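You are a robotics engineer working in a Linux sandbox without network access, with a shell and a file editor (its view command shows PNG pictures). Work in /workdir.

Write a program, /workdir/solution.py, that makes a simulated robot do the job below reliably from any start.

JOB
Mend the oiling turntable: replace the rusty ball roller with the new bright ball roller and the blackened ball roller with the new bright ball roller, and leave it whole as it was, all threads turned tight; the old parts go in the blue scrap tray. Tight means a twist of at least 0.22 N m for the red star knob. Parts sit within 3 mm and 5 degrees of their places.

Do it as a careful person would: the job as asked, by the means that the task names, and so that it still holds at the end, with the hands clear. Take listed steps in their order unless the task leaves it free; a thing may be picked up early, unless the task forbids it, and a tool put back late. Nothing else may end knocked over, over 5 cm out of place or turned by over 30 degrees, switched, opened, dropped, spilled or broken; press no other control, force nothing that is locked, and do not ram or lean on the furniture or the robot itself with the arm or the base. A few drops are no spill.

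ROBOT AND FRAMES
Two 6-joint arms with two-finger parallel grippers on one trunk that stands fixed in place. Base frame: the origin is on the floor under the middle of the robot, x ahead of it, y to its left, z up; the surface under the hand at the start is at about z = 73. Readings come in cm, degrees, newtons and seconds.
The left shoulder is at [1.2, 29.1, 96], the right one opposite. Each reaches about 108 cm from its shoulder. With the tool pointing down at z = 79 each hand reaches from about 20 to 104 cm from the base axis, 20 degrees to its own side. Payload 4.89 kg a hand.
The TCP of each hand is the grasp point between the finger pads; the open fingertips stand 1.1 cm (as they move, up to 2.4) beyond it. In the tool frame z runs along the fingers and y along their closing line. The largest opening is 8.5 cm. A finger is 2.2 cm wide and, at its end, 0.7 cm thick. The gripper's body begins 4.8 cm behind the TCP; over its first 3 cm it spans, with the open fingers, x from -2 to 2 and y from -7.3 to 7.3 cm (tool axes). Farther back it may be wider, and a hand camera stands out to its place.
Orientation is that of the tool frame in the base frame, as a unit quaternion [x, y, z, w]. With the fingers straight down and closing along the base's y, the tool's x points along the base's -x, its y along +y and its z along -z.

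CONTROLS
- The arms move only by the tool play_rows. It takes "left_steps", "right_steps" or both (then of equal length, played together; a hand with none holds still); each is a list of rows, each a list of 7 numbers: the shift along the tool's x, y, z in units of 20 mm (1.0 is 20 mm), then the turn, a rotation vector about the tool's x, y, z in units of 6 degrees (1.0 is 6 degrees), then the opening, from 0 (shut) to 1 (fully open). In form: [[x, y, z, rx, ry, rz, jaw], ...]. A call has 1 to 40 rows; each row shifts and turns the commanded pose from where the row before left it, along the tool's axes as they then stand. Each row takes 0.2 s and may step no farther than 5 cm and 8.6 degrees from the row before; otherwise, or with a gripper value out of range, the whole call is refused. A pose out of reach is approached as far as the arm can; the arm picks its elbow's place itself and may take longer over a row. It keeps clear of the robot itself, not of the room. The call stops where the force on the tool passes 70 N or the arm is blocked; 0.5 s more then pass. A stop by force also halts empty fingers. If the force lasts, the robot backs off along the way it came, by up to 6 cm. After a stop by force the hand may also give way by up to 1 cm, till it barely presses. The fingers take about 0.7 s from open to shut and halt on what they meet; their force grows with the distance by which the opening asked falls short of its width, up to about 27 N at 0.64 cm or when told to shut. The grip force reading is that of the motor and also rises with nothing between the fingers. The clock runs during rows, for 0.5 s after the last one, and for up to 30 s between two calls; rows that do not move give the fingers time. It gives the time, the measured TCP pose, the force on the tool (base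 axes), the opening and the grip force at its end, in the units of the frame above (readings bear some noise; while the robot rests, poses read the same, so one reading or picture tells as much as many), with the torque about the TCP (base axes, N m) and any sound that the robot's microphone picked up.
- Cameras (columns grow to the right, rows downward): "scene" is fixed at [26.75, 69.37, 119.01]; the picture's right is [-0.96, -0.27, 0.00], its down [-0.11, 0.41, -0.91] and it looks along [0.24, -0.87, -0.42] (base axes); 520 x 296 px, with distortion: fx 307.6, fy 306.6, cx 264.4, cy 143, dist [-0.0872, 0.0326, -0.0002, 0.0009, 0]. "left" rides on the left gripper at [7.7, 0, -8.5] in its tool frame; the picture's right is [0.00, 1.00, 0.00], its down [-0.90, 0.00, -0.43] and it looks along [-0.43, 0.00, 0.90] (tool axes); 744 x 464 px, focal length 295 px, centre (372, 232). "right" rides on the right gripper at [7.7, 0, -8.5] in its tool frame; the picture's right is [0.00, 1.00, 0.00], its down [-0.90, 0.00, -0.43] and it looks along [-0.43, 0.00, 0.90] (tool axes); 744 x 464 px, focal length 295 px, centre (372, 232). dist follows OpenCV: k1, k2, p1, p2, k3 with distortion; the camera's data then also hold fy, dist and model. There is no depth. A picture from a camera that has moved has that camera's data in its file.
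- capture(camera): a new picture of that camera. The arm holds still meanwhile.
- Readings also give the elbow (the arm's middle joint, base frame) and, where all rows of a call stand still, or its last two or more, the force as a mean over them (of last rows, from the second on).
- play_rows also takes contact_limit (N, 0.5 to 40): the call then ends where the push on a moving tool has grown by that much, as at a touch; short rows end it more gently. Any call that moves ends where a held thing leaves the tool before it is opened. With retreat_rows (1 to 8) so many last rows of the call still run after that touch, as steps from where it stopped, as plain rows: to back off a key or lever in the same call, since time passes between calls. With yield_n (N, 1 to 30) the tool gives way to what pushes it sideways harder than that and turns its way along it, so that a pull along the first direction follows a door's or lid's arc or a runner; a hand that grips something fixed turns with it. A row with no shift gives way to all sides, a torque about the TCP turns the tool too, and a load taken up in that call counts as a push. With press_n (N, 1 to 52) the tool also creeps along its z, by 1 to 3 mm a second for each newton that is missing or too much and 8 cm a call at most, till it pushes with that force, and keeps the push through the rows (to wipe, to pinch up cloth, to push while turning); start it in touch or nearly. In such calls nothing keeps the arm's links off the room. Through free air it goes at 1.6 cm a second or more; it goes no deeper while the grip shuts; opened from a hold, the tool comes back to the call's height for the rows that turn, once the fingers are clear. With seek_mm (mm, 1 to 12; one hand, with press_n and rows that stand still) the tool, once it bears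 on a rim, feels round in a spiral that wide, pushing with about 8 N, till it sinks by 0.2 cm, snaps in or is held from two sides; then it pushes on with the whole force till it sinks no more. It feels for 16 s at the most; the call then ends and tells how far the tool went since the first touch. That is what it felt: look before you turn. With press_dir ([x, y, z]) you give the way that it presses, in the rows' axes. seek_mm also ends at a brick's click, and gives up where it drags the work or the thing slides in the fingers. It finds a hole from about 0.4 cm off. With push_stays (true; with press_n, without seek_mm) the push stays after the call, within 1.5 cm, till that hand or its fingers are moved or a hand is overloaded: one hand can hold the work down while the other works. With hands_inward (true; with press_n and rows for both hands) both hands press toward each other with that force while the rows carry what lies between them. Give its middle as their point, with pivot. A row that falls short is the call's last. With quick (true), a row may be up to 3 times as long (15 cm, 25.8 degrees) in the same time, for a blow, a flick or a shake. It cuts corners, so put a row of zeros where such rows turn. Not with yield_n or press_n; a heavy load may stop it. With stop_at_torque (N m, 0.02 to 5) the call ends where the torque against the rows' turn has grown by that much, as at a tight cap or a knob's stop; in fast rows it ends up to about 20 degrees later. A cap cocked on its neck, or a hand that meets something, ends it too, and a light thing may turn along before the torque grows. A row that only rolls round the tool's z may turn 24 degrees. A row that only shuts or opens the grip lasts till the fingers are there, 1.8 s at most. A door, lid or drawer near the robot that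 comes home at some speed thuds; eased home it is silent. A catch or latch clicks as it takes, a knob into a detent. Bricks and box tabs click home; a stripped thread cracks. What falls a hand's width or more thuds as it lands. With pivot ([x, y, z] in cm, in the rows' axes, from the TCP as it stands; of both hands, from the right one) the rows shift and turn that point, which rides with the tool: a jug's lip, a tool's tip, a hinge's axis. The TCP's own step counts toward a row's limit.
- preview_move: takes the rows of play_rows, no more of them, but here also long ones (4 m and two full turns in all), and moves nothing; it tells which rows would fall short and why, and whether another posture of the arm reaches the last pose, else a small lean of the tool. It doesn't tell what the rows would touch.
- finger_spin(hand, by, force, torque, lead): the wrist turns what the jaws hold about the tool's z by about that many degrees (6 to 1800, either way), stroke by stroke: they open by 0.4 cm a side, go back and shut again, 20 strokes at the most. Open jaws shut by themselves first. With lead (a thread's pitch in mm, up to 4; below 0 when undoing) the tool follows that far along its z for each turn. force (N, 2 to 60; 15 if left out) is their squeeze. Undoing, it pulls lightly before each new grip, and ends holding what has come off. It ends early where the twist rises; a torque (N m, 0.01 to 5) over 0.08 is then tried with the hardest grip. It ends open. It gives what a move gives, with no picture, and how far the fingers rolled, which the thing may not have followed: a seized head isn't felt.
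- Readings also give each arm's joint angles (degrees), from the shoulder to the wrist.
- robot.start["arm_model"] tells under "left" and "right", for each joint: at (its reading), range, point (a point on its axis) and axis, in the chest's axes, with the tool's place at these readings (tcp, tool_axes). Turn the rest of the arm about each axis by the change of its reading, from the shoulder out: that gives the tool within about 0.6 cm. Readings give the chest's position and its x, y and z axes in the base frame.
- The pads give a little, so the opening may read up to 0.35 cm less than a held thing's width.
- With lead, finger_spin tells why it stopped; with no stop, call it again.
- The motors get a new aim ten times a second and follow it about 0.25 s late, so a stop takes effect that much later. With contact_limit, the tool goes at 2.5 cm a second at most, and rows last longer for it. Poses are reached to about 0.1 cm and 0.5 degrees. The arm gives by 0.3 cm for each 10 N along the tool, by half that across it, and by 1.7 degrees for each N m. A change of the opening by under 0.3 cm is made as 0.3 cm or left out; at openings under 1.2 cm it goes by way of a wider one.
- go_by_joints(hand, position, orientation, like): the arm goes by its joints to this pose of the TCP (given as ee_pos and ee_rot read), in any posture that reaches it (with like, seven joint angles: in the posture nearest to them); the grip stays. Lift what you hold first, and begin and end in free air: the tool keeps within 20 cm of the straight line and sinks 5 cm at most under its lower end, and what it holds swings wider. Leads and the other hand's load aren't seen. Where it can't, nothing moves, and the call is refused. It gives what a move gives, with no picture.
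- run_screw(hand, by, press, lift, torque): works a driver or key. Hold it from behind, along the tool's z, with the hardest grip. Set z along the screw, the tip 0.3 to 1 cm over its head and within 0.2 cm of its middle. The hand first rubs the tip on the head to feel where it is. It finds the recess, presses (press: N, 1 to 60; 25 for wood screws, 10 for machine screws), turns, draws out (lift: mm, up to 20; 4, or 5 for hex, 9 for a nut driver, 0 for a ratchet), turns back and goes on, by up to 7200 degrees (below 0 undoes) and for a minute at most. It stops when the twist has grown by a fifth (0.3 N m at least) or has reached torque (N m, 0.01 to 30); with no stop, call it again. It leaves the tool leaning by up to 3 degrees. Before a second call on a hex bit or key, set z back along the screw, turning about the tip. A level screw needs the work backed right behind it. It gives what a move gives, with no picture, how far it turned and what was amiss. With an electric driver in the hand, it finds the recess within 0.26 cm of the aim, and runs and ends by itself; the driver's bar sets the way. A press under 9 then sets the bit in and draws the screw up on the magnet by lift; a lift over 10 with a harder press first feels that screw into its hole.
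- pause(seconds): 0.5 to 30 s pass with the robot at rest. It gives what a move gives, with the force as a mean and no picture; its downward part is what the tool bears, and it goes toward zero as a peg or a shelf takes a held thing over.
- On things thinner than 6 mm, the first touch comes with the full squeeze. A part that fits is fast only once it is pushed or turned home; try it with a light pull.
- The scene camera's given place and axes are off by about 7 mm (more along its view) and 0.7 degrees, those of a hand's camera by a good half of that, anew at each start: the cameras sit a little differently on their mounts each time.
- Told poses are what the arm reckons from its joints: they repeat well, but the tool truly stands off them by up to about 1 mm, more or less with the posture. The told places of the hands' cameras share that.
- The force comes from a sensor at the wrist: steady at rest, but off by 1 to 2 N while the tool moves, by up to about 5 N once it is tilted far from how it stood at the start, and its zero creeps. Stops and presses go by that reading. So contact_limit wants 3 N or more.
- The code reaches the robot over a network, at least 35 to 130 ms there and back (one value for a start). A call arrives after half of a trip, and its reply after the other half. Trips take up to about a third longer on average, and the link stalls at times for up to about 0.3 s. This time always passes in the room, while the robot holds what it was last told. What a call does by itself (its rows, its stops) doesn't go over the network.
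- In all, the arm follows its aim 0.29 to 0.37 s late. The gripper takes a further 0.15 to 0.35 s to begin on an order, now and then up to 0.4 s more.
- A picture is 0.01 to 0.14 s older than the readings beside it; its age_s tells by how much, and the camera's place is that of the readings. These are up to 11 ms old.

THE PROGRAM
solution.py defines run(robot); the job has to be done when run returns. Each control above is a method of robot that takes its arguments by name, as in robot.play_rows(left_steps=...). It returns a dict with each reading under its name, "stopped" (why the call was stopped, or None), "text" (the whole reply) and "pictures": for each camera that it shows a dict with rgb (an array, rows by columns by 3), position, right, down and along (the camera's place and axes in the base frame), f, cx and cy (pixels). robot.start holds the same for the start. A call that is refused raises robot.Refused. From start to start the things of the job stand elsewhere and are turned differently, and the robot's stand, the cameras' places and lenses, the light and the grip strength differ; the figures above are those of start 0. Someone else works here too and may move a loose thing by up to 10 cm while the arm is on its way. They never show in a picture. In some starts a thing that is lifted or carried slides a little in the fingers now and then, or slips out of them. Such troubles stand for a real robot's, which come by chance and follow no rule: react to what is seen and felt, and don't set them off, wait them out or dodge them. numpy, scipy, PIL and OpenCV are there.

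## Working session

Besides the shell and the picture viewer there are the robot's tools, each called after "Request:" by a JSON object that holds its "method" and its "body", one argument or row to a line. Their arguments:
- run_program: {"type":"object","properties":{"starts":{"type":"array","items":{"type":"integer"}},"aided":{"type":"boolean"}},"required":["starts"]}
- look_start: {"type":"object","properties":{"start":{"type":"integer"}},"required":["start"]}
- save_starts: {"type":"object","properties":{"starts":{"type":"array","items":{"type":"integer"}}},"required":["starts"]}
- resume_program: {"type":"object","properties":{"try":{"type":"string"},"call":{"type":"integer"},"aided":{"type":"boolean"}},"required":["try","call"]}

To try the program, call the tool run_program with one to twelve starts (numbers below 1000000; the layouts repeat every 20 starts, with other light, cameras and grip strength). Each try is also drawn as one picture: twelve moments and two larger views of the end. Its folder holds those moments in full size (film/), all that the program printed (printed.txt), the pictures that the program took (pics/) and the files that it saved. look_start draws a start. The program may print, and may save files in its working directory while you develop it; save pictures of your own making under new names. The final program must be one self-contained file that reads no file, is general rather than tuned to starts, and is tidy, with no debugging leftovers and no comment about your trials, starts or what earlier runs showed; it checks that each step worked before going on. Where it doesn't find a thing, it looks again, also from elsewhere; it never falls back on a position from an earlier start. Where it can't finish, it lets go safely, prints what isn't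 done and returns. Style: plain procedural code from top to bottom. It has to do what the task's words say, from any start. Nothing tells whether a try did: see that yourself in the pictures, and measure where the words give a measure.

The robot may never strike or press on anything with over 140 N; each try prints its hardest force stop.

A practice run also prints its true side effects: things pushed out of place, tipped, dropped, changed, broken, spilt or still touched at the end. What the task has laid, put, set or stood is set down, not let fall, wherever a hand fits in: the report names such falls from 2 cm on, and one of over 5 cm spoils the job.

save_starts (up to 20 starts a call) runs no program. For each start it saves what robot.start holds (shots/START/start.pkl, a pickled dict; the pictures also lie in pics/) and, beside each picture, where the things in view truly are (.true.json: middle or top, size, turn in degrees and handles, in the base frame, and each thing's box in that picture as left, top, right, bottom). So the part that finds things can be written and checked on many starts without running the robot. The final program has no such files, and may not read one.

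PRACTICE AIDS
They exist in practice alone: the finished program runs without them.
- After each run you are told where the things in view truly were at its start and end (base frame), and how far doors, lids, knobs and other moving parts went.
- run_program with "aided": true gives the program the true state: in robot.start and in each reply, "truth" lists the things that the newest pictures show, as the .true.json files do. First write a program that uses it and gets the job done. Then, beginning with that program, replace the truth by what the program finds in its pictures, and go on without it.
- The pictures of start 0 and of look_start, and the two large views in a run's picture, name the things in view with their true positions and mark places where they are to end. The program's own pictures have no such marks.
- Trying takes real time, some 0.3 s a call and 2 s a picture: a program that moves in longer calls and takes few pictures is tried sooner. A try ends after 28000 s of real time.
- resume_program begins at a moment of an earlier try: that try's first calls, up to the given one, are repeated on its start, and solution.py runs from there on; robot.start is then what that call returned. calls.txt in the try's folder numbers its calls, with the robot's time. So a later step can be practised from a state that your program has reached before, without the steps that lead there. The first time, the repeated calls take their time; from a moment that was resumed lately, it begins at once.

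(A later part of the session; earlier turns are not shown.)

```bash
cd /workdir; cat src/d_map.py src/e_find.py
```

```text
# ---------------------------------------------------------------- what stands on the bench

def bare_bench(job, view):
    """The pixels that show the bare grey bench (the widest smooth patch of that colour), and its tint."""
    tint = tints(cv2.GaussianBlur(view.image, (0, 0), 0.9))
    light = np.ascontiguousarray(tint[..., 0])
    slope = np.hypot(cv2.Sobel(light, -1, 1, 0), cv2.Sobel(light, -1, 0, 1)) / 8
    seen = unhidden(job, view)
    usual = np.zeros(3)
    for spread in (0.25, 0.1, 0.06):
        off = np.linalg.norm((tint - usual) * [0, 1, 2], axis=2)
        grey = seen & (slope < 0.028) & (off < spread) & (light > 4.3)
        if grey.sum() < 3000:
            return np.zeros_like(seen), np.full(3, np.nan)
        usual = np.median(tint[grey], 0)
    alike = seen & (off < 0.13) & (light > usual[0] - 0.8)
    labels, _ = ndimage.label(ndimage.binary_opening(alike & (slope < 0.028), iterations=2))
    bare = labels == 1 + np.bincount(labels.ravel(), minlength=2)[1:].argmax()
    bare = ndimage.binary_dilation(bare, iterations=5, mask=alike & (slope < 0.06))
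    holes, count = ndimage.label(~bare)
    specks = (np.bincount(holes.ravel()) < 120) & (ndimage.maximum(slope, holes, np.arange(count + 1)) < 0.08)
    return bare | specks[holes], usual


def distances(place):
    return np.linalg.norm(CELLS - place[:2], axis=2)


def cones(job, foot):
    angles = np.radians(job.cone_angle + np.array([0, 120, 240]))
    return circle(angles, foot, 7.5)


def tray_offsets(job, points):
    """How far points lie from the tray's middle, along its length and across it."""
    return abs((points[..., :2] - job.tray.middle) @ job.tray.axes)


def map_bench(job, views):
    """How high things may stand in each cell: the lowest level there through which bare bench is seen."""
    job.heights = np.full(CELLS.shape[:2], UNSEEN)
    for view in views:
        bare, _ = bare_bench(job, view)
        for level in LEVELS:
            free = sample(bare, project(job, view, plane(MAP_X, MAP_Y, level)), cv2.BORDER_CONSTANT) > 0.6
            job.heights[free & (job.heights > level)] = level
    job.heights[:np.argmax((job.heights == 0).sum(1) > 120)] = 0.5  # nothing stands before the bench's front edge
    job.heights[distances(job.stud) < 10.6] = 0
    job.heights[(tray_offsets(job, CELLS) < [7.3, 5.8]).all(2)] = 0
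    for name, foot in job.places.items():
        reach, under = (3.6, 1.8) if 0.3 < foot[2] < 1 else (PARTS[name].radius + 0.6, 0)
        near = distances(foot) < reach
        job.heights[near] = np.minimum(job.heights[near], under)


def obstacles(job, without=None):
    """The map with the things of the job standing where they were last seen."""
    posts = [(job.stud, 10.0, 2.7), (job.stud, 0.7, STUD_TOP)]
    for name, foot in job.places.items():
        if name != without:
            posts.append((foot, PARTS[name].radius, foot[2] + PARTS[name].top))
        if name == 'disc' and not (job.held and job.held.name == name):
            posts += [(cone, radius, foot[2] + top) for cone in cones(job, foot) for radius, top in ((1.4, 4), (0.8, 7))]
            posts += [] if name == without else [(foot, 2.2, foot[2] + (2.7 if foot[2] > 3 else 5.2))]
    heights = job.heights.copy()
    offsets = tray_offsets(job, CELLS)
    heights[(offsets < [6.7, 5.2]).all(2)] = 3.0
    heights[(offsets < [6.0, 4.5]).all(2)] = 0.4
    for place, radius, top in posts:
        heights = np.maximum(heights, top * (distances(place) <= radius))
    return heights


def free_spot(job, name, room, reserved=None):
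    """The spot nearest to the turntable with about this much bare bench all round it."""
    bare = obstacles(job, name) == 0
    if reserved is not None:
        bare &= distances(reserved) > PARTS['disc'].radius + 0.5
    free = ndimage.distance_transform_edt(np.pad(bare, 1))[1:-1, 1:-1] * CELL
    handy = (CELLS[..., 0] > 28) & (distances(np.array([6, 42])) > 34) & (distances(np.array([6, 42])) < 85)
    cost = np.where(handy, distances(job.stud) + 12 * np.maximum(room - free, 0), np.inf)
    best = np.unravel_index(cost.argmin(), cost.shape)
    log(job, 'spot', name, CELLS[best], 'free', float(free[best]))  # dev
    if free[best] < PARTS[name].radius - 0.2:
        raise Unfinished(f'there is no room on the bench for the {name}')
    return np.r_[CELLS[best], 0]


def hand_outline(opening):
    """Points on the underside of the hand, in the tool's frame."""
    half, tip = opening / 2, fingertip(opening)
    side = [(1.1, half + 0.8, tip), (0, half + 0.8, tip), (1.1, half, tip), (1.2, half + 1.3, tip - 2),
            (1.3, half + 2, tip - 3.5), (1.7, half / 2 + 4.2, -3.2), (2, 6.3 + 0.12 * opening, -4.8),
            (0, 6.3 + 0.12 * opening, -4.8), (2, 2, -4.8), (3.8, 3.8, -7)]
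    camera = [(x, y, -6.3) for x in (6, 9.5) for y in (-2.2, 0, 2.2)]
    return np.array([(a * x, b * y, z) for x, y, z in side for a in (-1, 1) for b in (-1, 1)] + camera)


def choose_attitude(job, name, goal, pitches, liked=0.0):
    """The yaw and pitch at which the open hand has most room at a place that the arm can reach."""
    heights = obstacles(job, name)
    near = (distances(goal) < 14) & (heights > 0)
    outline = hand_outline(PARTS[name].width + 1.6)
    options = []
    for pitch in pitches:
        for yaw in range(-170, 101, 10):
            points = goal + outline @ hand_axes(yaw, pitch).T
            apart = np.linalg.norm(CELLS[near] - points[:, None, :2], axis=2)
            room = np.where(heights[near] > points[:, 2:] - 0.1, apart, 9).min(1, initial=9)
            merit = min(room.min(), 2.0) + 0.3 * np.minimum(room, 2.0).mean() - 0.002 * abs(yaw - liked)
            options.append((merit - 0.1 * abs(pitch - pitches[0]), room.min(), yaw, pitch))
    for merit, room, yaw, pitch in sorted(options, reverse=True):
        if within_reach(job, goal, yaw, pitch):
            log(job, 'attitude', name, yaw, float(pitch), 'room', float(room))  # dev
            return yaw, pitch
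    raise Unfinished(f'the hand cannot reach the place of the {name}')


def carry(job, goal):
    """Take the held part over a place, no higher than it takes to pass over what is in the way."""
    part = PARTS[job.held.name]
    start, way = tcp(job)[:2], goal[:2] - tcp(job)[:2]
    along = np.clip((CELLS - start) @ way / max(way @ way, 1e-6), 0, 1)
    aside = np.linalg.norm(CELLS - start - along[..., None] * way, axis=2)
    heights = np.clip(obstacles(job, job.held.name), 4.3, 11.5)
    hang = job.held.offset[2] + (1.65 if job.held.name == 'disc' else 0)
    height = 1.0 + max(heights[aside < reach].max() + under
                       for reach, under in ((max(part.radius + 0.5, 3.8), hang), (7.5, -1.5), (10.5, -6.0)))
    rise(job, height)
    go(job, np.r_[goal[:2], max(height, tcp(job)[2])], 2.0)
    log(job, 'carried', job.held.name, feel(job))  # dev


# ---------------------------------------------------------------- finding things

def survey(job, shift=0.0):
    """Pictures of the whole bench."""
    rise(job, 26)
    set_opening(job, FULL_GAP)
    views = []
    for x, y, z, yaw, pitch in ((40, 16, 38, 0, 5), (44, 30, 38, 0, -15), (44, 0, 38, 0, -15), (38, -27, 36, 0, -10),
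                                (28, -18, 35, 0, 5), (33, -14, 32, -90, 0), (33, -42, 32, 90, 0)):
        turn_to(job, yaw, pitch)
        move(job, np.array([x + shift, y + 2 * shift, z]) - hand_axes(yaw, pitch) @ CAMERA)
        views.append(look(job))
    return views


def views_of(job, place, height=16.0, yaw=0.0):
    """Two pictures of a place from above, a hand's width apart."""
    rise(job)
    turn_to(job, yaw)
    job.opening = FULL_GAP
    ahead, left = hand_axes(yaw)[:2, :2].T * [[-1], [1]]
    spots = [place[:2] + 2.5 * ahead + aside * left for aside in (6, -3)]
    views = []
    for spot in sorted(spots, key=lambda spot: np.linalg.norm(spot - tcp(job)[:2])):
        move(job, np.r_[spot, height])
        views.append(look(job))
    return views


def pockets(job):
    return circle(np.radians(job.pocket_angle + 72 * np.arange(5)), np.r_[job.stud[:2], SEAT['roller']], POCKET_CIRCLE)


def spot_part(job, views, name, xs, ys, feet, taken=()):
    """The place in an area that shows a part's rings and colour best, if any does."""
    part, cell = PARTS[name], xs[1] - xs[0]
    inner, outer, face_height = part.face
    pad = int(outer / cell)
    radii = np.hypot(*np.mgrid[-pad:pad + 1, -pad:pad + 1]) * cell
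    band = ((radii > inner) & (radii < outer)).astype(np.float32)
    allowed = np.ones((len(xs), len(ys)), bool)
    for place in taken:
        allowed &= np.linalg.norm(plane(xs, ys, 0)[..., :2] - place[:2], axis=2) > 0.8
    best, best_score = None, 0.0
    for foot in feet:
        face = plane(xs, ys, foot + face_height)
        total = count = 0
        for view in views:
            seen = in_sight(job, view, face)
            coloured = cv2.filter2D(np.float32(shows(job, view, face, part.colour)), -1, band / band.sum())
            total = total + seen * np.minimum(coloured / 0.6, 1) ** 2 * rings_map(job, view, xs, ys, part.rings, foot)
            count = count + seen
        score = allowed * total / np.maximum(count, min(2, len(views)))
        i, j = np.unravel_index(score.argmax(), score.shape)
        if score[i, j] > best_score:
            best, best_score = np.array([xs[i], ys[j], foot]), score[i, j]
    log(job, '   spot', name, best, 'score', float(best_score))  # dev
    return best if best_score > 0.3 else None


def others(job, name):
    """The places of everything that could be taken for this part."""
    taken = [foot for other, foot in job.places.items() if other != name and PARTS[other].colour == PARTS[name].colour]
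    return taken + (list(pockets(job)[job.sound]) if 'new' in name else [])


def spot_near(job, views, name, near, span, feet):
    cell = 0.2 if name == 'disc' else 0.08 if span < 3 else 0.12
    xs, ys = (v + np.arange(-span, span, cell) for v in near[:2])
    return spot_part(job, views, name, xs, ys, feet, others(job, name))


def spot_anywhere(job, views, name):
    cell = 0.3 if name == 'disc' else 0.15
    xs, ys = np.arange(16, 70, cell), np.arange(-52, 42, cell)
    return spot_part(job, views, name, xs, ys, (0, 0.6), others(job, name))


def find(job, name):
    """Look for a part where it was last, then round about, from other sides and over the whole bench."""
    near = job.places[name]
    any_height = np.arange(0, 9.1, 0.5)
    for span, height, yaw in ((2, 16, 0), (14, 22, 0), (14, 22, 80), (14, 22, -90), (None, 0, 0)):
        if span is None:
            near = spot_anywhere(job, survey(job), name)
            if near is None:
                break
            span, height = 2, 16
        views = views_of(job, near, height + 4 * (name == 'disc'), yaw)
        feet = near[2] + np.array([-0.6, -0.3, 0, 0.3, 0.6]) if span < 3 else any_height
        foot = spot_near(job, views, name, near, span, feet[feet > -0.2])
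        if foot is not None and span > 3:
            views = views_of(job, foot, 16 + 4 * (name == 'disc'), yaw)
            foot = spot_near(job, views, name, foot, 1.5, foot[2] + np.array([-0.3, 0, 0.3]))
        if foot is not None:
            job.places[name], _, share = fit_rings(job, views, PARTS[name].rings, foot, 1.0)
            log(job, 'FOUND', name, job.places[name], 'share', float(share), true(job, name))  # dev
            if name == 'disc':
                job.cone_angle = cone_angle(job, views)
            return job.places[name]
    raise Unfinished(f'the {name} is nowhere to be seen')


def cone_angle(job, views):
    """The direction of one of the disc's three cones."""
    angles = np.radians(np.arange(360))
    points = circle(angles, job.places['disc'] + [0, 0, 2], 7.5)[None]
    yellow = sum(shows(job, view, points, 'yellow')[0] for view in views)
    return np.degrees(np.angle(np.sum(yellow * np.exp(3j * angles)))) / 3


def spot_tray(job, views):
    """The blue tray's middle and axes, from where all pictures see it at the height of its rim."""
    xs, ys = np.arange(14, 72, 0.2), np.arange(-50, 50, 0.2)
    rim = plane(xs, ys, 3.0)
    seen = [in_sight(job, view, rim) for view in views]
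    blue = sum(shows(job, view, rim, 'blue') & sight for view, sight in zip(views, seen))
    labels, _ = ndimage.label(ndimage.binary_fill_holes((blue > 0) & (blue > 0.75 * sum(seen))))
    sizes = np.bincount(labels.ravel())
    for label in 1 + np.argsort(-sizes[1:])[:3]:
        middle, sides, angle = cv2.minAreaRect(rim[labels == label][:, :2].astype(np.float32))
        log(job, 'tray', np.array(middle), np.array(sides), float(angle), true(job, 'blue scrap'))  # dev
        if abs(max(sides) - 13) < 1.6 and abs(min(sides) - 10) < 1.6:
            angle = np.radians(angle + 90 * (sides[1] > sides[0]))
            return SimpleNamespace(middle=np.array(middle),
                                   axes=np.array([[np.cos(angle), -np.sin(angle)], [np.sin(angle), np.cos(angle)]]))
    return None


def find_tray(job):
    for height, yaw in ((22, 0), (28, -90)):
        tray = spot_tray(job, views_of(job, job.tray.middle, height, yaw))
        if tray:
            break
    job.tray = tray or spot_tray(job, survey(job)) or job.tray
    if not tray and not spot_tray(job, views_of(job, job.tray.middle, 22)):
        raise Unfinished('the blue tray is nowhere to be seen')


def read_base(job):
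    """Measure the bare base, and tell the colour of the roller in each pocket (None if there is none)."""
    views = views_of(job, job.stud, 19)
    try:
        job.stud = measure(job, views, BASE_RINGS, job.stud, 2)
    except Mishap:
        job.stud = best_rings(job, views_of(job, job.stud, 28), BASE_RINGS[:1], job.stud, 12, 0.25)[0]
        views = views_of(job, job.stud, 19)
        job.stud = measure(job, views, BASE_RINGS, job.stud, 2)
    xs, ys = (v + np.arange(-7.5, 7.5, 0.1) for v in job.stud[:2])
    filled, empty = (np.mean([rings_map(job, view, xs, ys, rings, SEAT['roller']) for view in views], 0)
                     for rings in (ROLLER['rings'], POCKET_RINGS))
    turns = job.pocket_angle + np.arange(-36, 36, 0.25)
    spots = (circle(np.radians(turns[:, None] + 72 * np.arange(5)), 7.5, POCKET_CIRCLE)[..., :2] / 0.1).transpose(2, 0, 1)
    filled, empty = (ndimage.map_coordinates(score, spots, order=1) for score in (filled, empty))
    best = (np.maximum(filled, 0.8 * empty)).sum(1).argmax()
    job.pocket_angle = turns[best]
    colours = []
    for pocket, score in zip(pockets(job), filled[best]):
        face = np.stack([circle(np.linspace(0, 6.2, 30), pocket + [0, 0, 2.35], radius) for radius in (0.9, 1.05, 1.2)])
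        votes = {colour: sum(shows(job, view, face, colour).sum() for view in views) for colour in ('steel', 'rust', 'soot')}
        colours.append(max(votes, key=votes.get) if score > 0.4 else None)
        log(job, '   pocket', pocket, 'score', float(score), {k: int(v) for k, v in votes.items()}, np.median(tints(sample(views[0].image, project(job, views[0], face))).reshape(-1, 3), 0) - job.grey)  # dev
    log(job, 'BASE', job.stud, float(job.pocket_angle), colours, true(job, 'base'))  # dev
    return colours


# ---------------------------------------------------------------- getting to know the scene

def fit_mount(job, views):
    """Solve for the camera's mount and the stud's place from the knob's hole and the disc's rim."""
    marks = [(radius, SEAT[name] + height) for name in ('knob', 'disc') for radius, height in PARTS[name].rings[:1]]
    spreads = np.r_[0.4, 0.4, 0.4, 0.007, 0.007, 0.007, 1, 1, 0.02, 0.02]
    guess = np.r_[np.zeros(6), job.stud[:2], 0, 0]

    def model(numbers):
        camera = SimpleNamespace(mount=numbers[:6], bench=job.bench)
        middles = numbers[6:8], numbers[6:8] + numbers[8:]
        return camera, [(np.r_[middle, height], radius) for middle, (radius, height) in zip(middles, marks)]

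    def middles_seen(numbers):
        camera, rings = model(numbers)
        return np.ravel([[project(camera, view, middle) for middle, _ in rings] for view in views])

    found = np.ravel([[project(job, view, best_rings(job, [view], [mark], job.stud, 2.2, cell)[0] + [0, 0, mark[1]])
                       for mark, cell in zip(marks, (0.05, 0.15))] for view in views])
    rough = least_squares(lambda trial: np.r_[4 * soften(middles_seen(trial) - found, 4), (trial - guess) / spreads], guess).x
    numbers, share = fit_edges(views, model, rough, spreads, (6, 3, 1.5))
    job.mount, job.stud = numbers[:6], np.r_[numbers[6:8], 0]
    log(job, 'mount', numbers[:3], numbers[3:6] * 100, 'stud', job.stud, 'disc', numbers[8:], 'bench', float(job.bench), 'share', float(share), true(job, 'base'))  # dev
    return share > 0.55


def calibrate(job):
    """Find the camera's true place by looking at the turntable from all sides, and the bench's height by touch."""
    move(job, job.stud + [0, 0, 24])
    views = []
    for yaw, aside in ((90, 5), (0, -5), (-90, 5), (-170, -5)):
        turn_to(job, yaw)
        for place in sorted([job.stud + [0, 0, 15], job.stud + [-1, 0, 22] + aside * hand_axes(yaw)[:, 1]],
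                            key=lambda place: np.linalg.norm(place - tcp(job))):
            go(job, place)
            views.append(look(job))
    if not fit_mount(job, views):
        return False
    go(job, job.stud + [0, 0, CLEAR])
    turn_to(job, 0)
    set_opening(job, 0)
    on_knob = job.stud + [0, 0, SEAT['knob'] + PARTS['knob'].top + fingertip(0) - 0.03]
    go(job, on_knob + [0, 0, 1.5])
    higher = lower(job, on_knob - [0, 0, 1.5], 3, 0.1) - 1.5
    if not job.last['stopped']:
        return False
    job.bench += higher
    rise(job)
    if not fit_mount(job, views):
        return False
    job.places.update({name: job.stud + [0, 0, SEAT[name]] for name in ('knob', 'washer', 'disc')})
    job.cone_angle = job.first_cone_angle = cone_angle(job, views)
    return True


def get_bearings(job):
    park_right_hand(job)
    for shift in (0, 4, -4):
        views = survey(job, shift)
        job.grey = np.nanmedian([bare_bench(job, view)[1] for view in views], 0)
        job.stud, score = best_rings(job, views[:5], [(9.5, SEAT['disc'] + 1.14)], np.array([48, -5, 0]), 35, 0.4)
        log(job, 'turntable', job.stud, float(score), 'grey', job.grey)  # dev
        if score < 0.15 or not calibrate(job):
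            continue
        job.tray = spot_tray(job, views)
        for name in ('first new roller', 'second new roller'):
            job.places.pop(name, None)
            foot = spot_anywhere(job, views, name)
            if foot is not None:
                job.places[name] = foot
        if job.tray and len(job.places) == 5:
            map_bench(job, views)
            return
    raise Unfinished('the turntable, the tray and both new rollers were not all found')
```

```bash
cd /workdir; cat src/f_handle.py src/g_steps.py src/z_run.py
```

```text
# ---------------------------------------------------------------- taking and placing parts

def hold(job, name, foot):
    """Note how a part that stands upright at this place lies in the hand."""
    job.held = SimpleNamespace(name=name, offset=axes(job).T @ (foot - tcp(job)), pitch=job.pitch)
    check_hold(job, just_gripped=True)


def close_on(job, name):
    set_opening(job, 0)
    log(job, 'closed', name, feel(job))  # dev
    if abs(gap(job) - PARTS[name].width) > 0.4:
        raise Mishap(f'the fingers did not close on the {name}')


def hand_for(job, foot):
    """Where the TCP has to be for the held part to stand at this place."""
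    return foot - hand_axes(job.yaw, job.pitch) @ job.held.offset


def take(job, name):
    """Grip a part that has just been found, with a last look from right above it."""
    part, foot = PARTS[name], job.places[name]
    up = np.array([0, 0, 1.0])
    yaw, pitch = choose_attitude(job, name, foot + part.grip * up, (0, 12, -12))
    turn_to(job, yaw, pitch)
    job.opening = part.width + 1.6
    go(job, np.r_[foot[:2], CLEAR])
    go(job, foot + (part.grip + (5.5 if name == 'disc' else 3.5)) * up)
    foot = job.places[name] = measure(job, [look(job)], part.rings, foot)
    settle(job, foot + (part.grip + 1.6) * up, 0.09)
    if name == 'washer' and foot[2] < SEAT['washer'] - 0.5:
        touching = foot + fingertip(job.opening) * up
        if lower(job, touching - 0.5 * up, 3, 0.15) > 0.75:
            raise Mishap('a finger came down on the washer')
        foot[2] = tcp(job)[2] - fingertip(gap(job))
        go(job, foot + (fingertip(part.width) + 0.05) * up)
    elif lower(job, foot + part.grip * up, 5) > 0.4:
        raise Mishap(f'a finger met something beside the {name}')
    close_on(job, name)
    hold(job, name, foot)


def check_hold(job, just_gripped=False):
    """See how the part lies in the fingers. One that seems to have moved toward the camera's side has slid down."""
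    name, part = job.held.name, PARTS[job.held.name]
    view = look(job)
    expected = in_hand(job, view, job.held.offset)
    foot, score = best_rings(job, [view], part.rings, expected, 1.2, 0.12 if name == 'disc' else 0.06)
    foot, _, share = fit_rings(job, [view], part.rings, foot)
    fixed = foot  # dev
    aside = (foot - expected) @ view.axes[:, 0]
    if aside > 0.08 and not just_gripped:
        sight = foot + [0, 0, part.rings[-1][1]] - in_hand(job, view, CAMERA)
        foot = fit_rings(job, [view], part.rings, foot - sight * aside / (sight @ view.axes[:, 0]))[0]
    loose, lean, loose_share = fit_rings(job, [view], part.rings, foot, 1.0, 0.0, 5.0)  # dev
    job.held.offset = job.held.offset + view.axes.T @ (foot - expected)
    log(job, 'HOLD', name, 'score', float(score), 'fixed', view.axes.T @ (fixed - expected), float(share), 'loose', view.axes.T @ (loose - foot), float(lean), float(loose_share), 'offset', job.held.offset, true_offset(job, view), 'SLID' if aside > 0.08 and not just_gripped else '')  # dev
    return view


def let_go(job):
    name = job.held.name
    job.places[name] = tcp(job) + axes(job) @ job.held.offset
    set_opening(job, PARTS[name].width + 1.4)
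    log(job, 'let go', name, job.places[name], feel(job))  # dev


def carry_to(job, foot, liked=None):
    """Carry the held part over a place and turn the hand so that it has room there."""
    name = job.held.name
    carry(job, foot)
    yaw, pitch = choose_attitude(job, name, hand_for(job, foot), [job.held.pitch], job.yaw if liked is None else liked)
    turn_to(job, yaw, pitch)
    go(job, np.r_[hand_for(job, foot)[:2], tcp(job)[2]])


def set_down(job, foot):
    """Lower the held part until it stands, and let go of it."""
    goal = hand_for(job, foot)
    go(job, goal + [0, 0, 3.0 if job.held.name == 'disc' else 2.0], 1.5)
    high = lower(job, goal - [0, 0, 0.5], 3, 0.3) - 0.5
    log(job, 'set down', job.held.name, float(high), feel(job))  # dev
    if high > 1.5:
        raise Mishap(f'the {job.held.name} met something on its way down')
    let_go(job)


def put_aside(job):
    """Stand what the hand holds on a free spot, and open the hand."""
    if job.held:
        spot = free_spot(job, job.held.name, PARTS[job.held.name].radius + 4)
        carry(job, spot)
        set_down(job, spot)
    elif job.opening == 0:
        set_opening(job, min(gap(job) + 1.5, FULL_GAP))
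    rise(job)


def bring(job, name, is_there, put, pick_up=take):
    """Move a part until a look shows that it is where it belongs."""
    for _ in range(8):
        try:
            put_aside(job)
            if is_there(find(job, name)):
                return
            pick_up(job, name)
            put()
        except Mishap as mishap:
            print(f'Trying again: {mishap}.')
            log(job, 'MISHAP', mishap, feel(job))  # dev
    raise Unfinished(f'the {name} could not be brought to its place')


def nudges(step):
    """Small shifts to try, nearest first, when a part misses its seat."""
    yield np.zeros(3)
    for radius, count in ((step, 6), (2 * step, 10)):
        yield from circle(np.arange(count) * 2 * np.pi * (count // 2 + 1 if count > 6 else 1) / count + np.pi, 0, radius)


def fit_onto(job, seat, rim, step, deep):
    """Lower the held part into its seat. It first has to pass a rim this much higher, and counts as in below deep."""
    for nudge in nudges(step):
        goal = hand_for(job, seat) + nudge
        settle(job, goal + [0, 0, rim + 0.4])
        high = lower(job, goal - [0, 0, 0.3], 3.5, 0.15) - 0.3
        log(job, 'fit', job.held.name, 'nudge', nudge, 'high', float(high), feel(job))  # dev
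        if high < deep:
            return
        go(job, tcp(job) + [0, 0, 0.5])
    raise Mishap(f'the {job.held.name} does not go onto its seat')


# ---------------------------------------------------------------- the knob's thread

def regrip_knob(job, height, wrist_angle):
    """Open, wind the wrist back, and grip the knob again where the camera sees it."""
    part = PARTS['knob']
    set_opening(job, part.width + 1.4)
    roll(job, wrist(job) - wrist_angle)
    job.stud = measure(job, [look(job)], part.rings, job.stud + [0, 0, height]) * [1, 1, 0]
    settle(job, job.stud + [0, 0, height + part.grip], 0.1)
    close_on(job, 'knob')


def knob_is_caught(job):
    """Pull lightly: a knob that is on its thread holds the hand back."""
    here = tcp(job)
    caught = not move(job, here + [0, 0, 0.5], 0.07, contact_limit=2.5)
    log(job, 'pull', caught, feel(job))  # dev
    return caught


def unscrew(job, name):
    """Take the knob, turning it off the stud if it is on it."""
    foot = job.places[name]
    if np.linalg.norm((foot - job.stud)[:2]) > 0.6 or foot[2] < SEAT[name] - 0.5:
        return take(job, name)
    height = max(foot[2], SEAT[name]) if foot[2] > SEAT[name] + 0.2 else SEAT[name]
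    job.opening = PARTS[name].width + 1.4
    go(job, np.r_[job.stud[:2], CLEAR])
    lower(job, job.stud + [0, 0, height + PARTS[name].grip], 5)
    for stroke in range(14):
        regrip_knob(job, height, -165)
        if stroke == 0:
            play(job, [[0, 0, 0, 0, 0, -1]] * 8, press_n=8)
            log(job, 'broke', feel(job))  # dev
        by = 165 - wrist(job)
        roll(job, -by, -THREAD * by / 360)
        log(job, 'undone', feel(job))  # dev
        height = min(height + THREAD * 330 / 360, STUD_TOP)
        if not knob_is_caught(job):
            hold(job, name, job.stud + [0, 0, tcp(job)[2] - PARTS[name].grip])
            return
    raise Unfinished('the knob does not come off')


def start_thread(job):
    """Set the held knob on the stud and turn it under a light push until it has caught."""
    for nudge in nudges(0.1):
        rise(job, STUD_TOP + 1.2 + PARTS['knob'].grip)
        turn_to(job, heading(job) + 160 - wrist(job), job.held.pitch)
        go(job, tcp(job))
        check_hold(job)
        goal = hand_for(job, job.stud + [0, 0, STUD_TOP]) + nudge
        settle(job, goal + [0, 0, 0.4])
        high = lower(job, goal - [0, 0, 0.6], 3, 0.1) - 0.6
        log(job, 'knob on', float(high), feel(job))  # dev
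        roll(job, 320, press_n=4, pivot=[*map(float, job.held.offset)])
        log(job, 'knob turned', feel(job))  # dev
        height = tcp(job)[2] - job.held.offset[2]
        if knob_is_caught(job):
            job.held = None
            return height
    raise Mishap('the knob does not catch its thread')


def wind(job, rows, step, twist):
    """Turn the knob clockwise, pushing down so that the base stays put. Returns whether it came to bear this twist."""
    play(job, [[0, 0, 0, 0, 0, step / 6]] * rows, press_n=8, stop_at_torque=twist)
    log(job, 'wind', twist, feel(job))  # dev
    return 'torque' in (job.last['stopped'] or '')


def run_down(job, height):
    """Turn the knob down, stroke by stroke, until it meets the washer."""
    for _ in range(14):
        regrip_knob(job, height, 160)
        if wind(job, 40, 8, 0.11) and height < SEAT['knob'] + 0.35:
            return
        height = max(height - THREAD * (160 - wrist(job)) / 360, SEAT['knob'])
    raise Unfinished('the knob does not run down its thread')


def tighten(job):
    """Twist the seated knob slowly, until a fresh grip meets the full twist almost at once."""
    twist, met = 1.35 * TIGHT, False
    for attempt in range(10):
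        regrip_knob(job, SEAT['knob'], 60 + 25 * (attempt % 3))
        play(job, [np.zeros(6)] * 4, press_n=8, push_stays=True)
        before, met_before = wrist(job), met
        met = wind(job, 20, 1.5, twist)
        if met and met_before and before - wrist(job) < 12:
            job.twist = twist
            break
        if not met and attempt > 1:
            twist = max(twist - 0.02, 1.1 * TIGHT)
    set_opening(job, PARTS['knob'].width + 1.4)
    if job.twist < TIGHT:
        raise Unfinished('the knob does not come tight')


# ---------------------------------------------------------------- the steps of the job

def on_stud(job, foot, name, slack=0.25):
    return np.linalg.norm((foot - job.stud)[:2]) < 0.3 and abs(foot[2] - SEAT[name]) < slack


def park(job, name, pick_up=take):
    """Stand a part of the turntable on the bench, keeping the best spot free for the disc."""
    def is_there(foot):
        clear = name == 'disc' or np.linalg.norm((foot - disc_spot)[:2]) > 13
        return clear and foot[2] < 0.3 and np.linalg.norm((foot - job.stud)[:2]) > 10 + PARTS[name].radius - 1

    def put():
        spot = disc_spot if name == 'disc' else free_spot(job, name, 7.5, disc_spot)
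        if name == 'disc':
            carry(job, spot)
        else:
            carry(job, tcp(job))
            turn_to(job, 0, job.held.pitch)
            carry_to(job, spot)
        check_hold(job)
        set_down(job, spot)

    disc_spot = free_spot(job, 'disc', 12)
    bring(job, name, is_there, put, pick_up)


def identify_rollers(job):
    for _ in range(3):
        colours = read_base(job)
        if colours.count('rust') == 1 and colours.count('soot') == 1:
            job.sound = [k for k, colour in enumerate(colours) if colour not in ('rust', 'soot')]
            job.worn = {'rusty roller': colours.index('rust'), 'blackened roller': colours.index('soot')}
            job.places.update({name: pockets(job)[k] for name, k in job.worn.items()})
            return
        job.stud = job.stud + [0.5, 0.5, 0]
    raise Unfinished('the worn rollers could not be told from the sound ones')


def scrap(job, name):
    """Stand a worn roller in the tray."""
    def is_there(foot):
        return foot[2] < 1.0 and (tray_offsets(job, foot) < [6, 4.5]).all()

    def pick_up(job, name):
        find_tray(job)
        take(job, name)

    def put():
        spots = [np.r_[job.tray.middle + side * job.tray.axes[:, 0], 0.4] for side in (2.2, -2.2)]
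        inside = [foot for other, foot in job.places.items() if other != name and is_there(foot)]
        spot = max(spots, key=lambda spot: min([np.linalg.norm(spot - foot) for foot in inside], default=spot[0]))
        carry_to(job, spot)
        view = check_hold(job)
        floor = np.stack([circle(np.linspace(0, 6.2, 30), spot, radius) for radius in (0.7, 1.6, 2.4)])
        seen = in_sight(job, view, floor)
        blue = shows(job, view, floor, 'blue')[seen]
        log(job, 'tray floor', int(seen.sum()), float(blue.mean()))  # dev
        if blue.mean() < 0.6:
            raise Mishap('the tray is not where it was')
        set_down(job, spot)

    bring(job, name, is_there, put, pick_up)


def fit_roller(job, name, number):
    """Stand a new roller in the pocket with this number."""
    def is_there(foot):
        return np.linalg.norm((foot - pockets(job)[number])[:2]) < 0.35 and abs(foot[2] - SEAT['roller']) < 0.3

    def put():
        carry_to(job, pockets(job)[number])
        go(job, hand_for(job, pockets(job)[number] + [0, 0, 6]), 1.5)
        seat = measure(job, [check_hold(job)], POCKET_RINGS, pockets(job)[number])
        fit_onto(job, seat, 1.2, 0.15, 0.75)
        let_go(job)

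    read_base(job)
    bring(job, name, is_there, put)


def replace_roller(job, worn, new):
    scrap(job, worn)
    fit_roller(job, new, job.worn[worn])


def bush_in_disc(job, view):
    """The place of the bush's foot in the held disc, and how far it has been pushed up."""
    hanging = in_hand(job, view, job.held.offset) - [0, 0, 1.65]
    foot, score = best_rings(job, [view], BUSH_RINGS, hanging, 0.2, 0.04, hanging[2] + np.arange(-0.2, 2.2, 0.1))
    log(job, 'bush', foot - hanging, float(score), true(job, 'bush'))  # dev
    if score < 0.2:
        raise Unfinished('the bush is not in the disc')
    if foot[2] - hanging[2] > 0.25:
        return foot, foot[2] - hanging[2]
    return measure(job, [view], BUSH_RINGS, hanging, 0.4), 0.0


def thread_disc(job):
    """Lower the disc until its bush has taken the stud, feeling round if the bush rides up on it."""
    view = check_hold(job)
    goal = in_hand(job, view, np.zeros(3)) + job.stud + [0, 0, STUD_TOP] - bush_in_disc(job, view)[0]
    settle(job, goal + [0, 0, 0.4], 0.05)
    lower(job, goal - [0, 0, 0.7], 4, 0.15)
    for radius in (0, 0.1, 0.2, 0.3):
        if radius:
            path = goal - [0, 0, 0.7] + circle(np.linspace(0, 4 * np.pi, 30), 0, np.linspace(radius - 0.1, radius, 30)[:, None])
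            path = np.vstack([tcp(job), path, goal - [0, 0, 0.7]])
            play(job, [np.r_[axes(job).T @ shift / 2, 0, 0, 0] for shift in np.diff(path, axis=0)], contact_limit=3)
        if bush_in_disc(job, look(job))[1] == 0:
            return
    raise Mishap('the bush does not take the stud')


def fit_disc(job):
    def pick_up(job, name):
        if read_base(job) != ['steel'] * 5:
            raise Unfinished('the base does not hold five bright rollers')
        take(job, name)

    def put():
        carry(job, job.stud)
        turn_to(job, job.yaw + (job.first_cone_angle - job.cone_angle + 60) % 120 - 60, job.held.pitch)
        go(job, tcp(job))
        thread_disc(job)
        home = np.r_[tcp(job)[:2], hand_for(job, job.stud + [0, 0, SEAT['disc']])[2]]
        high = lower(job, home - [0, 0, 0.4], 4, 0.3) - 0.4
        log(job, 'disc down', float(high), feel(job))  # dev
        let_go(job)

    bring(job, 'disc', lambda foot: on_stud(job, foot, 'disc'), put, pick_up)


def fit_washer(job):
    def put():
        carry_to(job, job.stud + [0, 0, SEAT['washer']], 0)
        go(job, hand_for(job, job.stud + [0, 0, STUD_TOP + 4.5]), 1.5)
        job.stud = measure(job, [check_hold(job)], BUSH_RINGS, job.stud + [0, 0, SEAT['bush']]) * [1, 1, 0]
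        fit_onto(job, job.stud + [0, 0, SEAT['washer']], STUD_TOP - SEAT['washer'], 0.12, 0.8)
        let_go(job)

    bring(job, 'washer', lambda foot: on_stud(job, foot, 'washer'), put)


def fit_knob(job):
    def put():
        carry_to(job, job.stud + [0, 0, STUD_TOP], 0)
        go(job, hand_for(job, job.stud + [0, 0, STUD_TOP + 4.5]), 1.5)
        washer = measure(job, [check_hold(job)], PARTS['washer'].rings, job.stud + [0, 0, SEAT['washer']])
        job.stud = washer * [1, 1, 0]
        run_down(job, start_thread(job))
        job.places['knob'] = job.stud + [0, 0, SEAT['knob']]
        tighten(job)

    bring(job, 'knob', lambda foot: job.twist >= TIGHT and on_stud(job, foot, 'knob'), put, unscrew)


def run(robot):
    job = SimpleNamespace(robot=robot, last=robot.start, opening=FULL_GAP, yaw=0.0, pitch=0.0, held=None,
                          bench=73.0, mount=np.zeros(6), places={}, pocket_angle=0.0, sound=[], twist=0.0)
    job.calls = 0  # dev
    steps = [('find the things of the job', get_bearings),
             ('take off the knob', park, 'knob', unscrew),
             ('take off the washer', park, 'washer'),
             ('take off the disc', park, 'disc'),
             ('find the worn rollers', identify_rollers),
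             ('replace the rusty roller', replace_roller, 'rusty roller', 'first new roller'),
             ('replace the blackened roller', replace_roller, 'blackened roller', 'second new roller'),
             ('put back the disc', fit_disc),
             ('put back the washer', fit_washer),
             ('screw the knob tight', fit_knob)]
    try:
        while steps:
            log(job, '=====', steps[0][0], 'real %.0f' % (time.time() - T0))  # dev
            steps[0][1](job, *steps[0][2:])
            steps.pop(0)
        print(f'The turntable is mended; the knob took a twist of at least {job.twist:.2f} N m.')
    except (Mishap, Unfinished, robot.Refused) as reason:
        print(f'Stopped because {reason}. Not done: ' + '; '.join(step[0] for step in steps) + '.')
        log(job, 'GAVE UP', reason)  # dev
    try:
        put_aside(job)
        rise(job, 24)
    except (Mishap, Unfinished, robot.Refused) as reason:
        print(f'The hand could not be cleared because {reason}.')
    log(job, 'END real %.0f' % (time.time() - T0))  # dev
```

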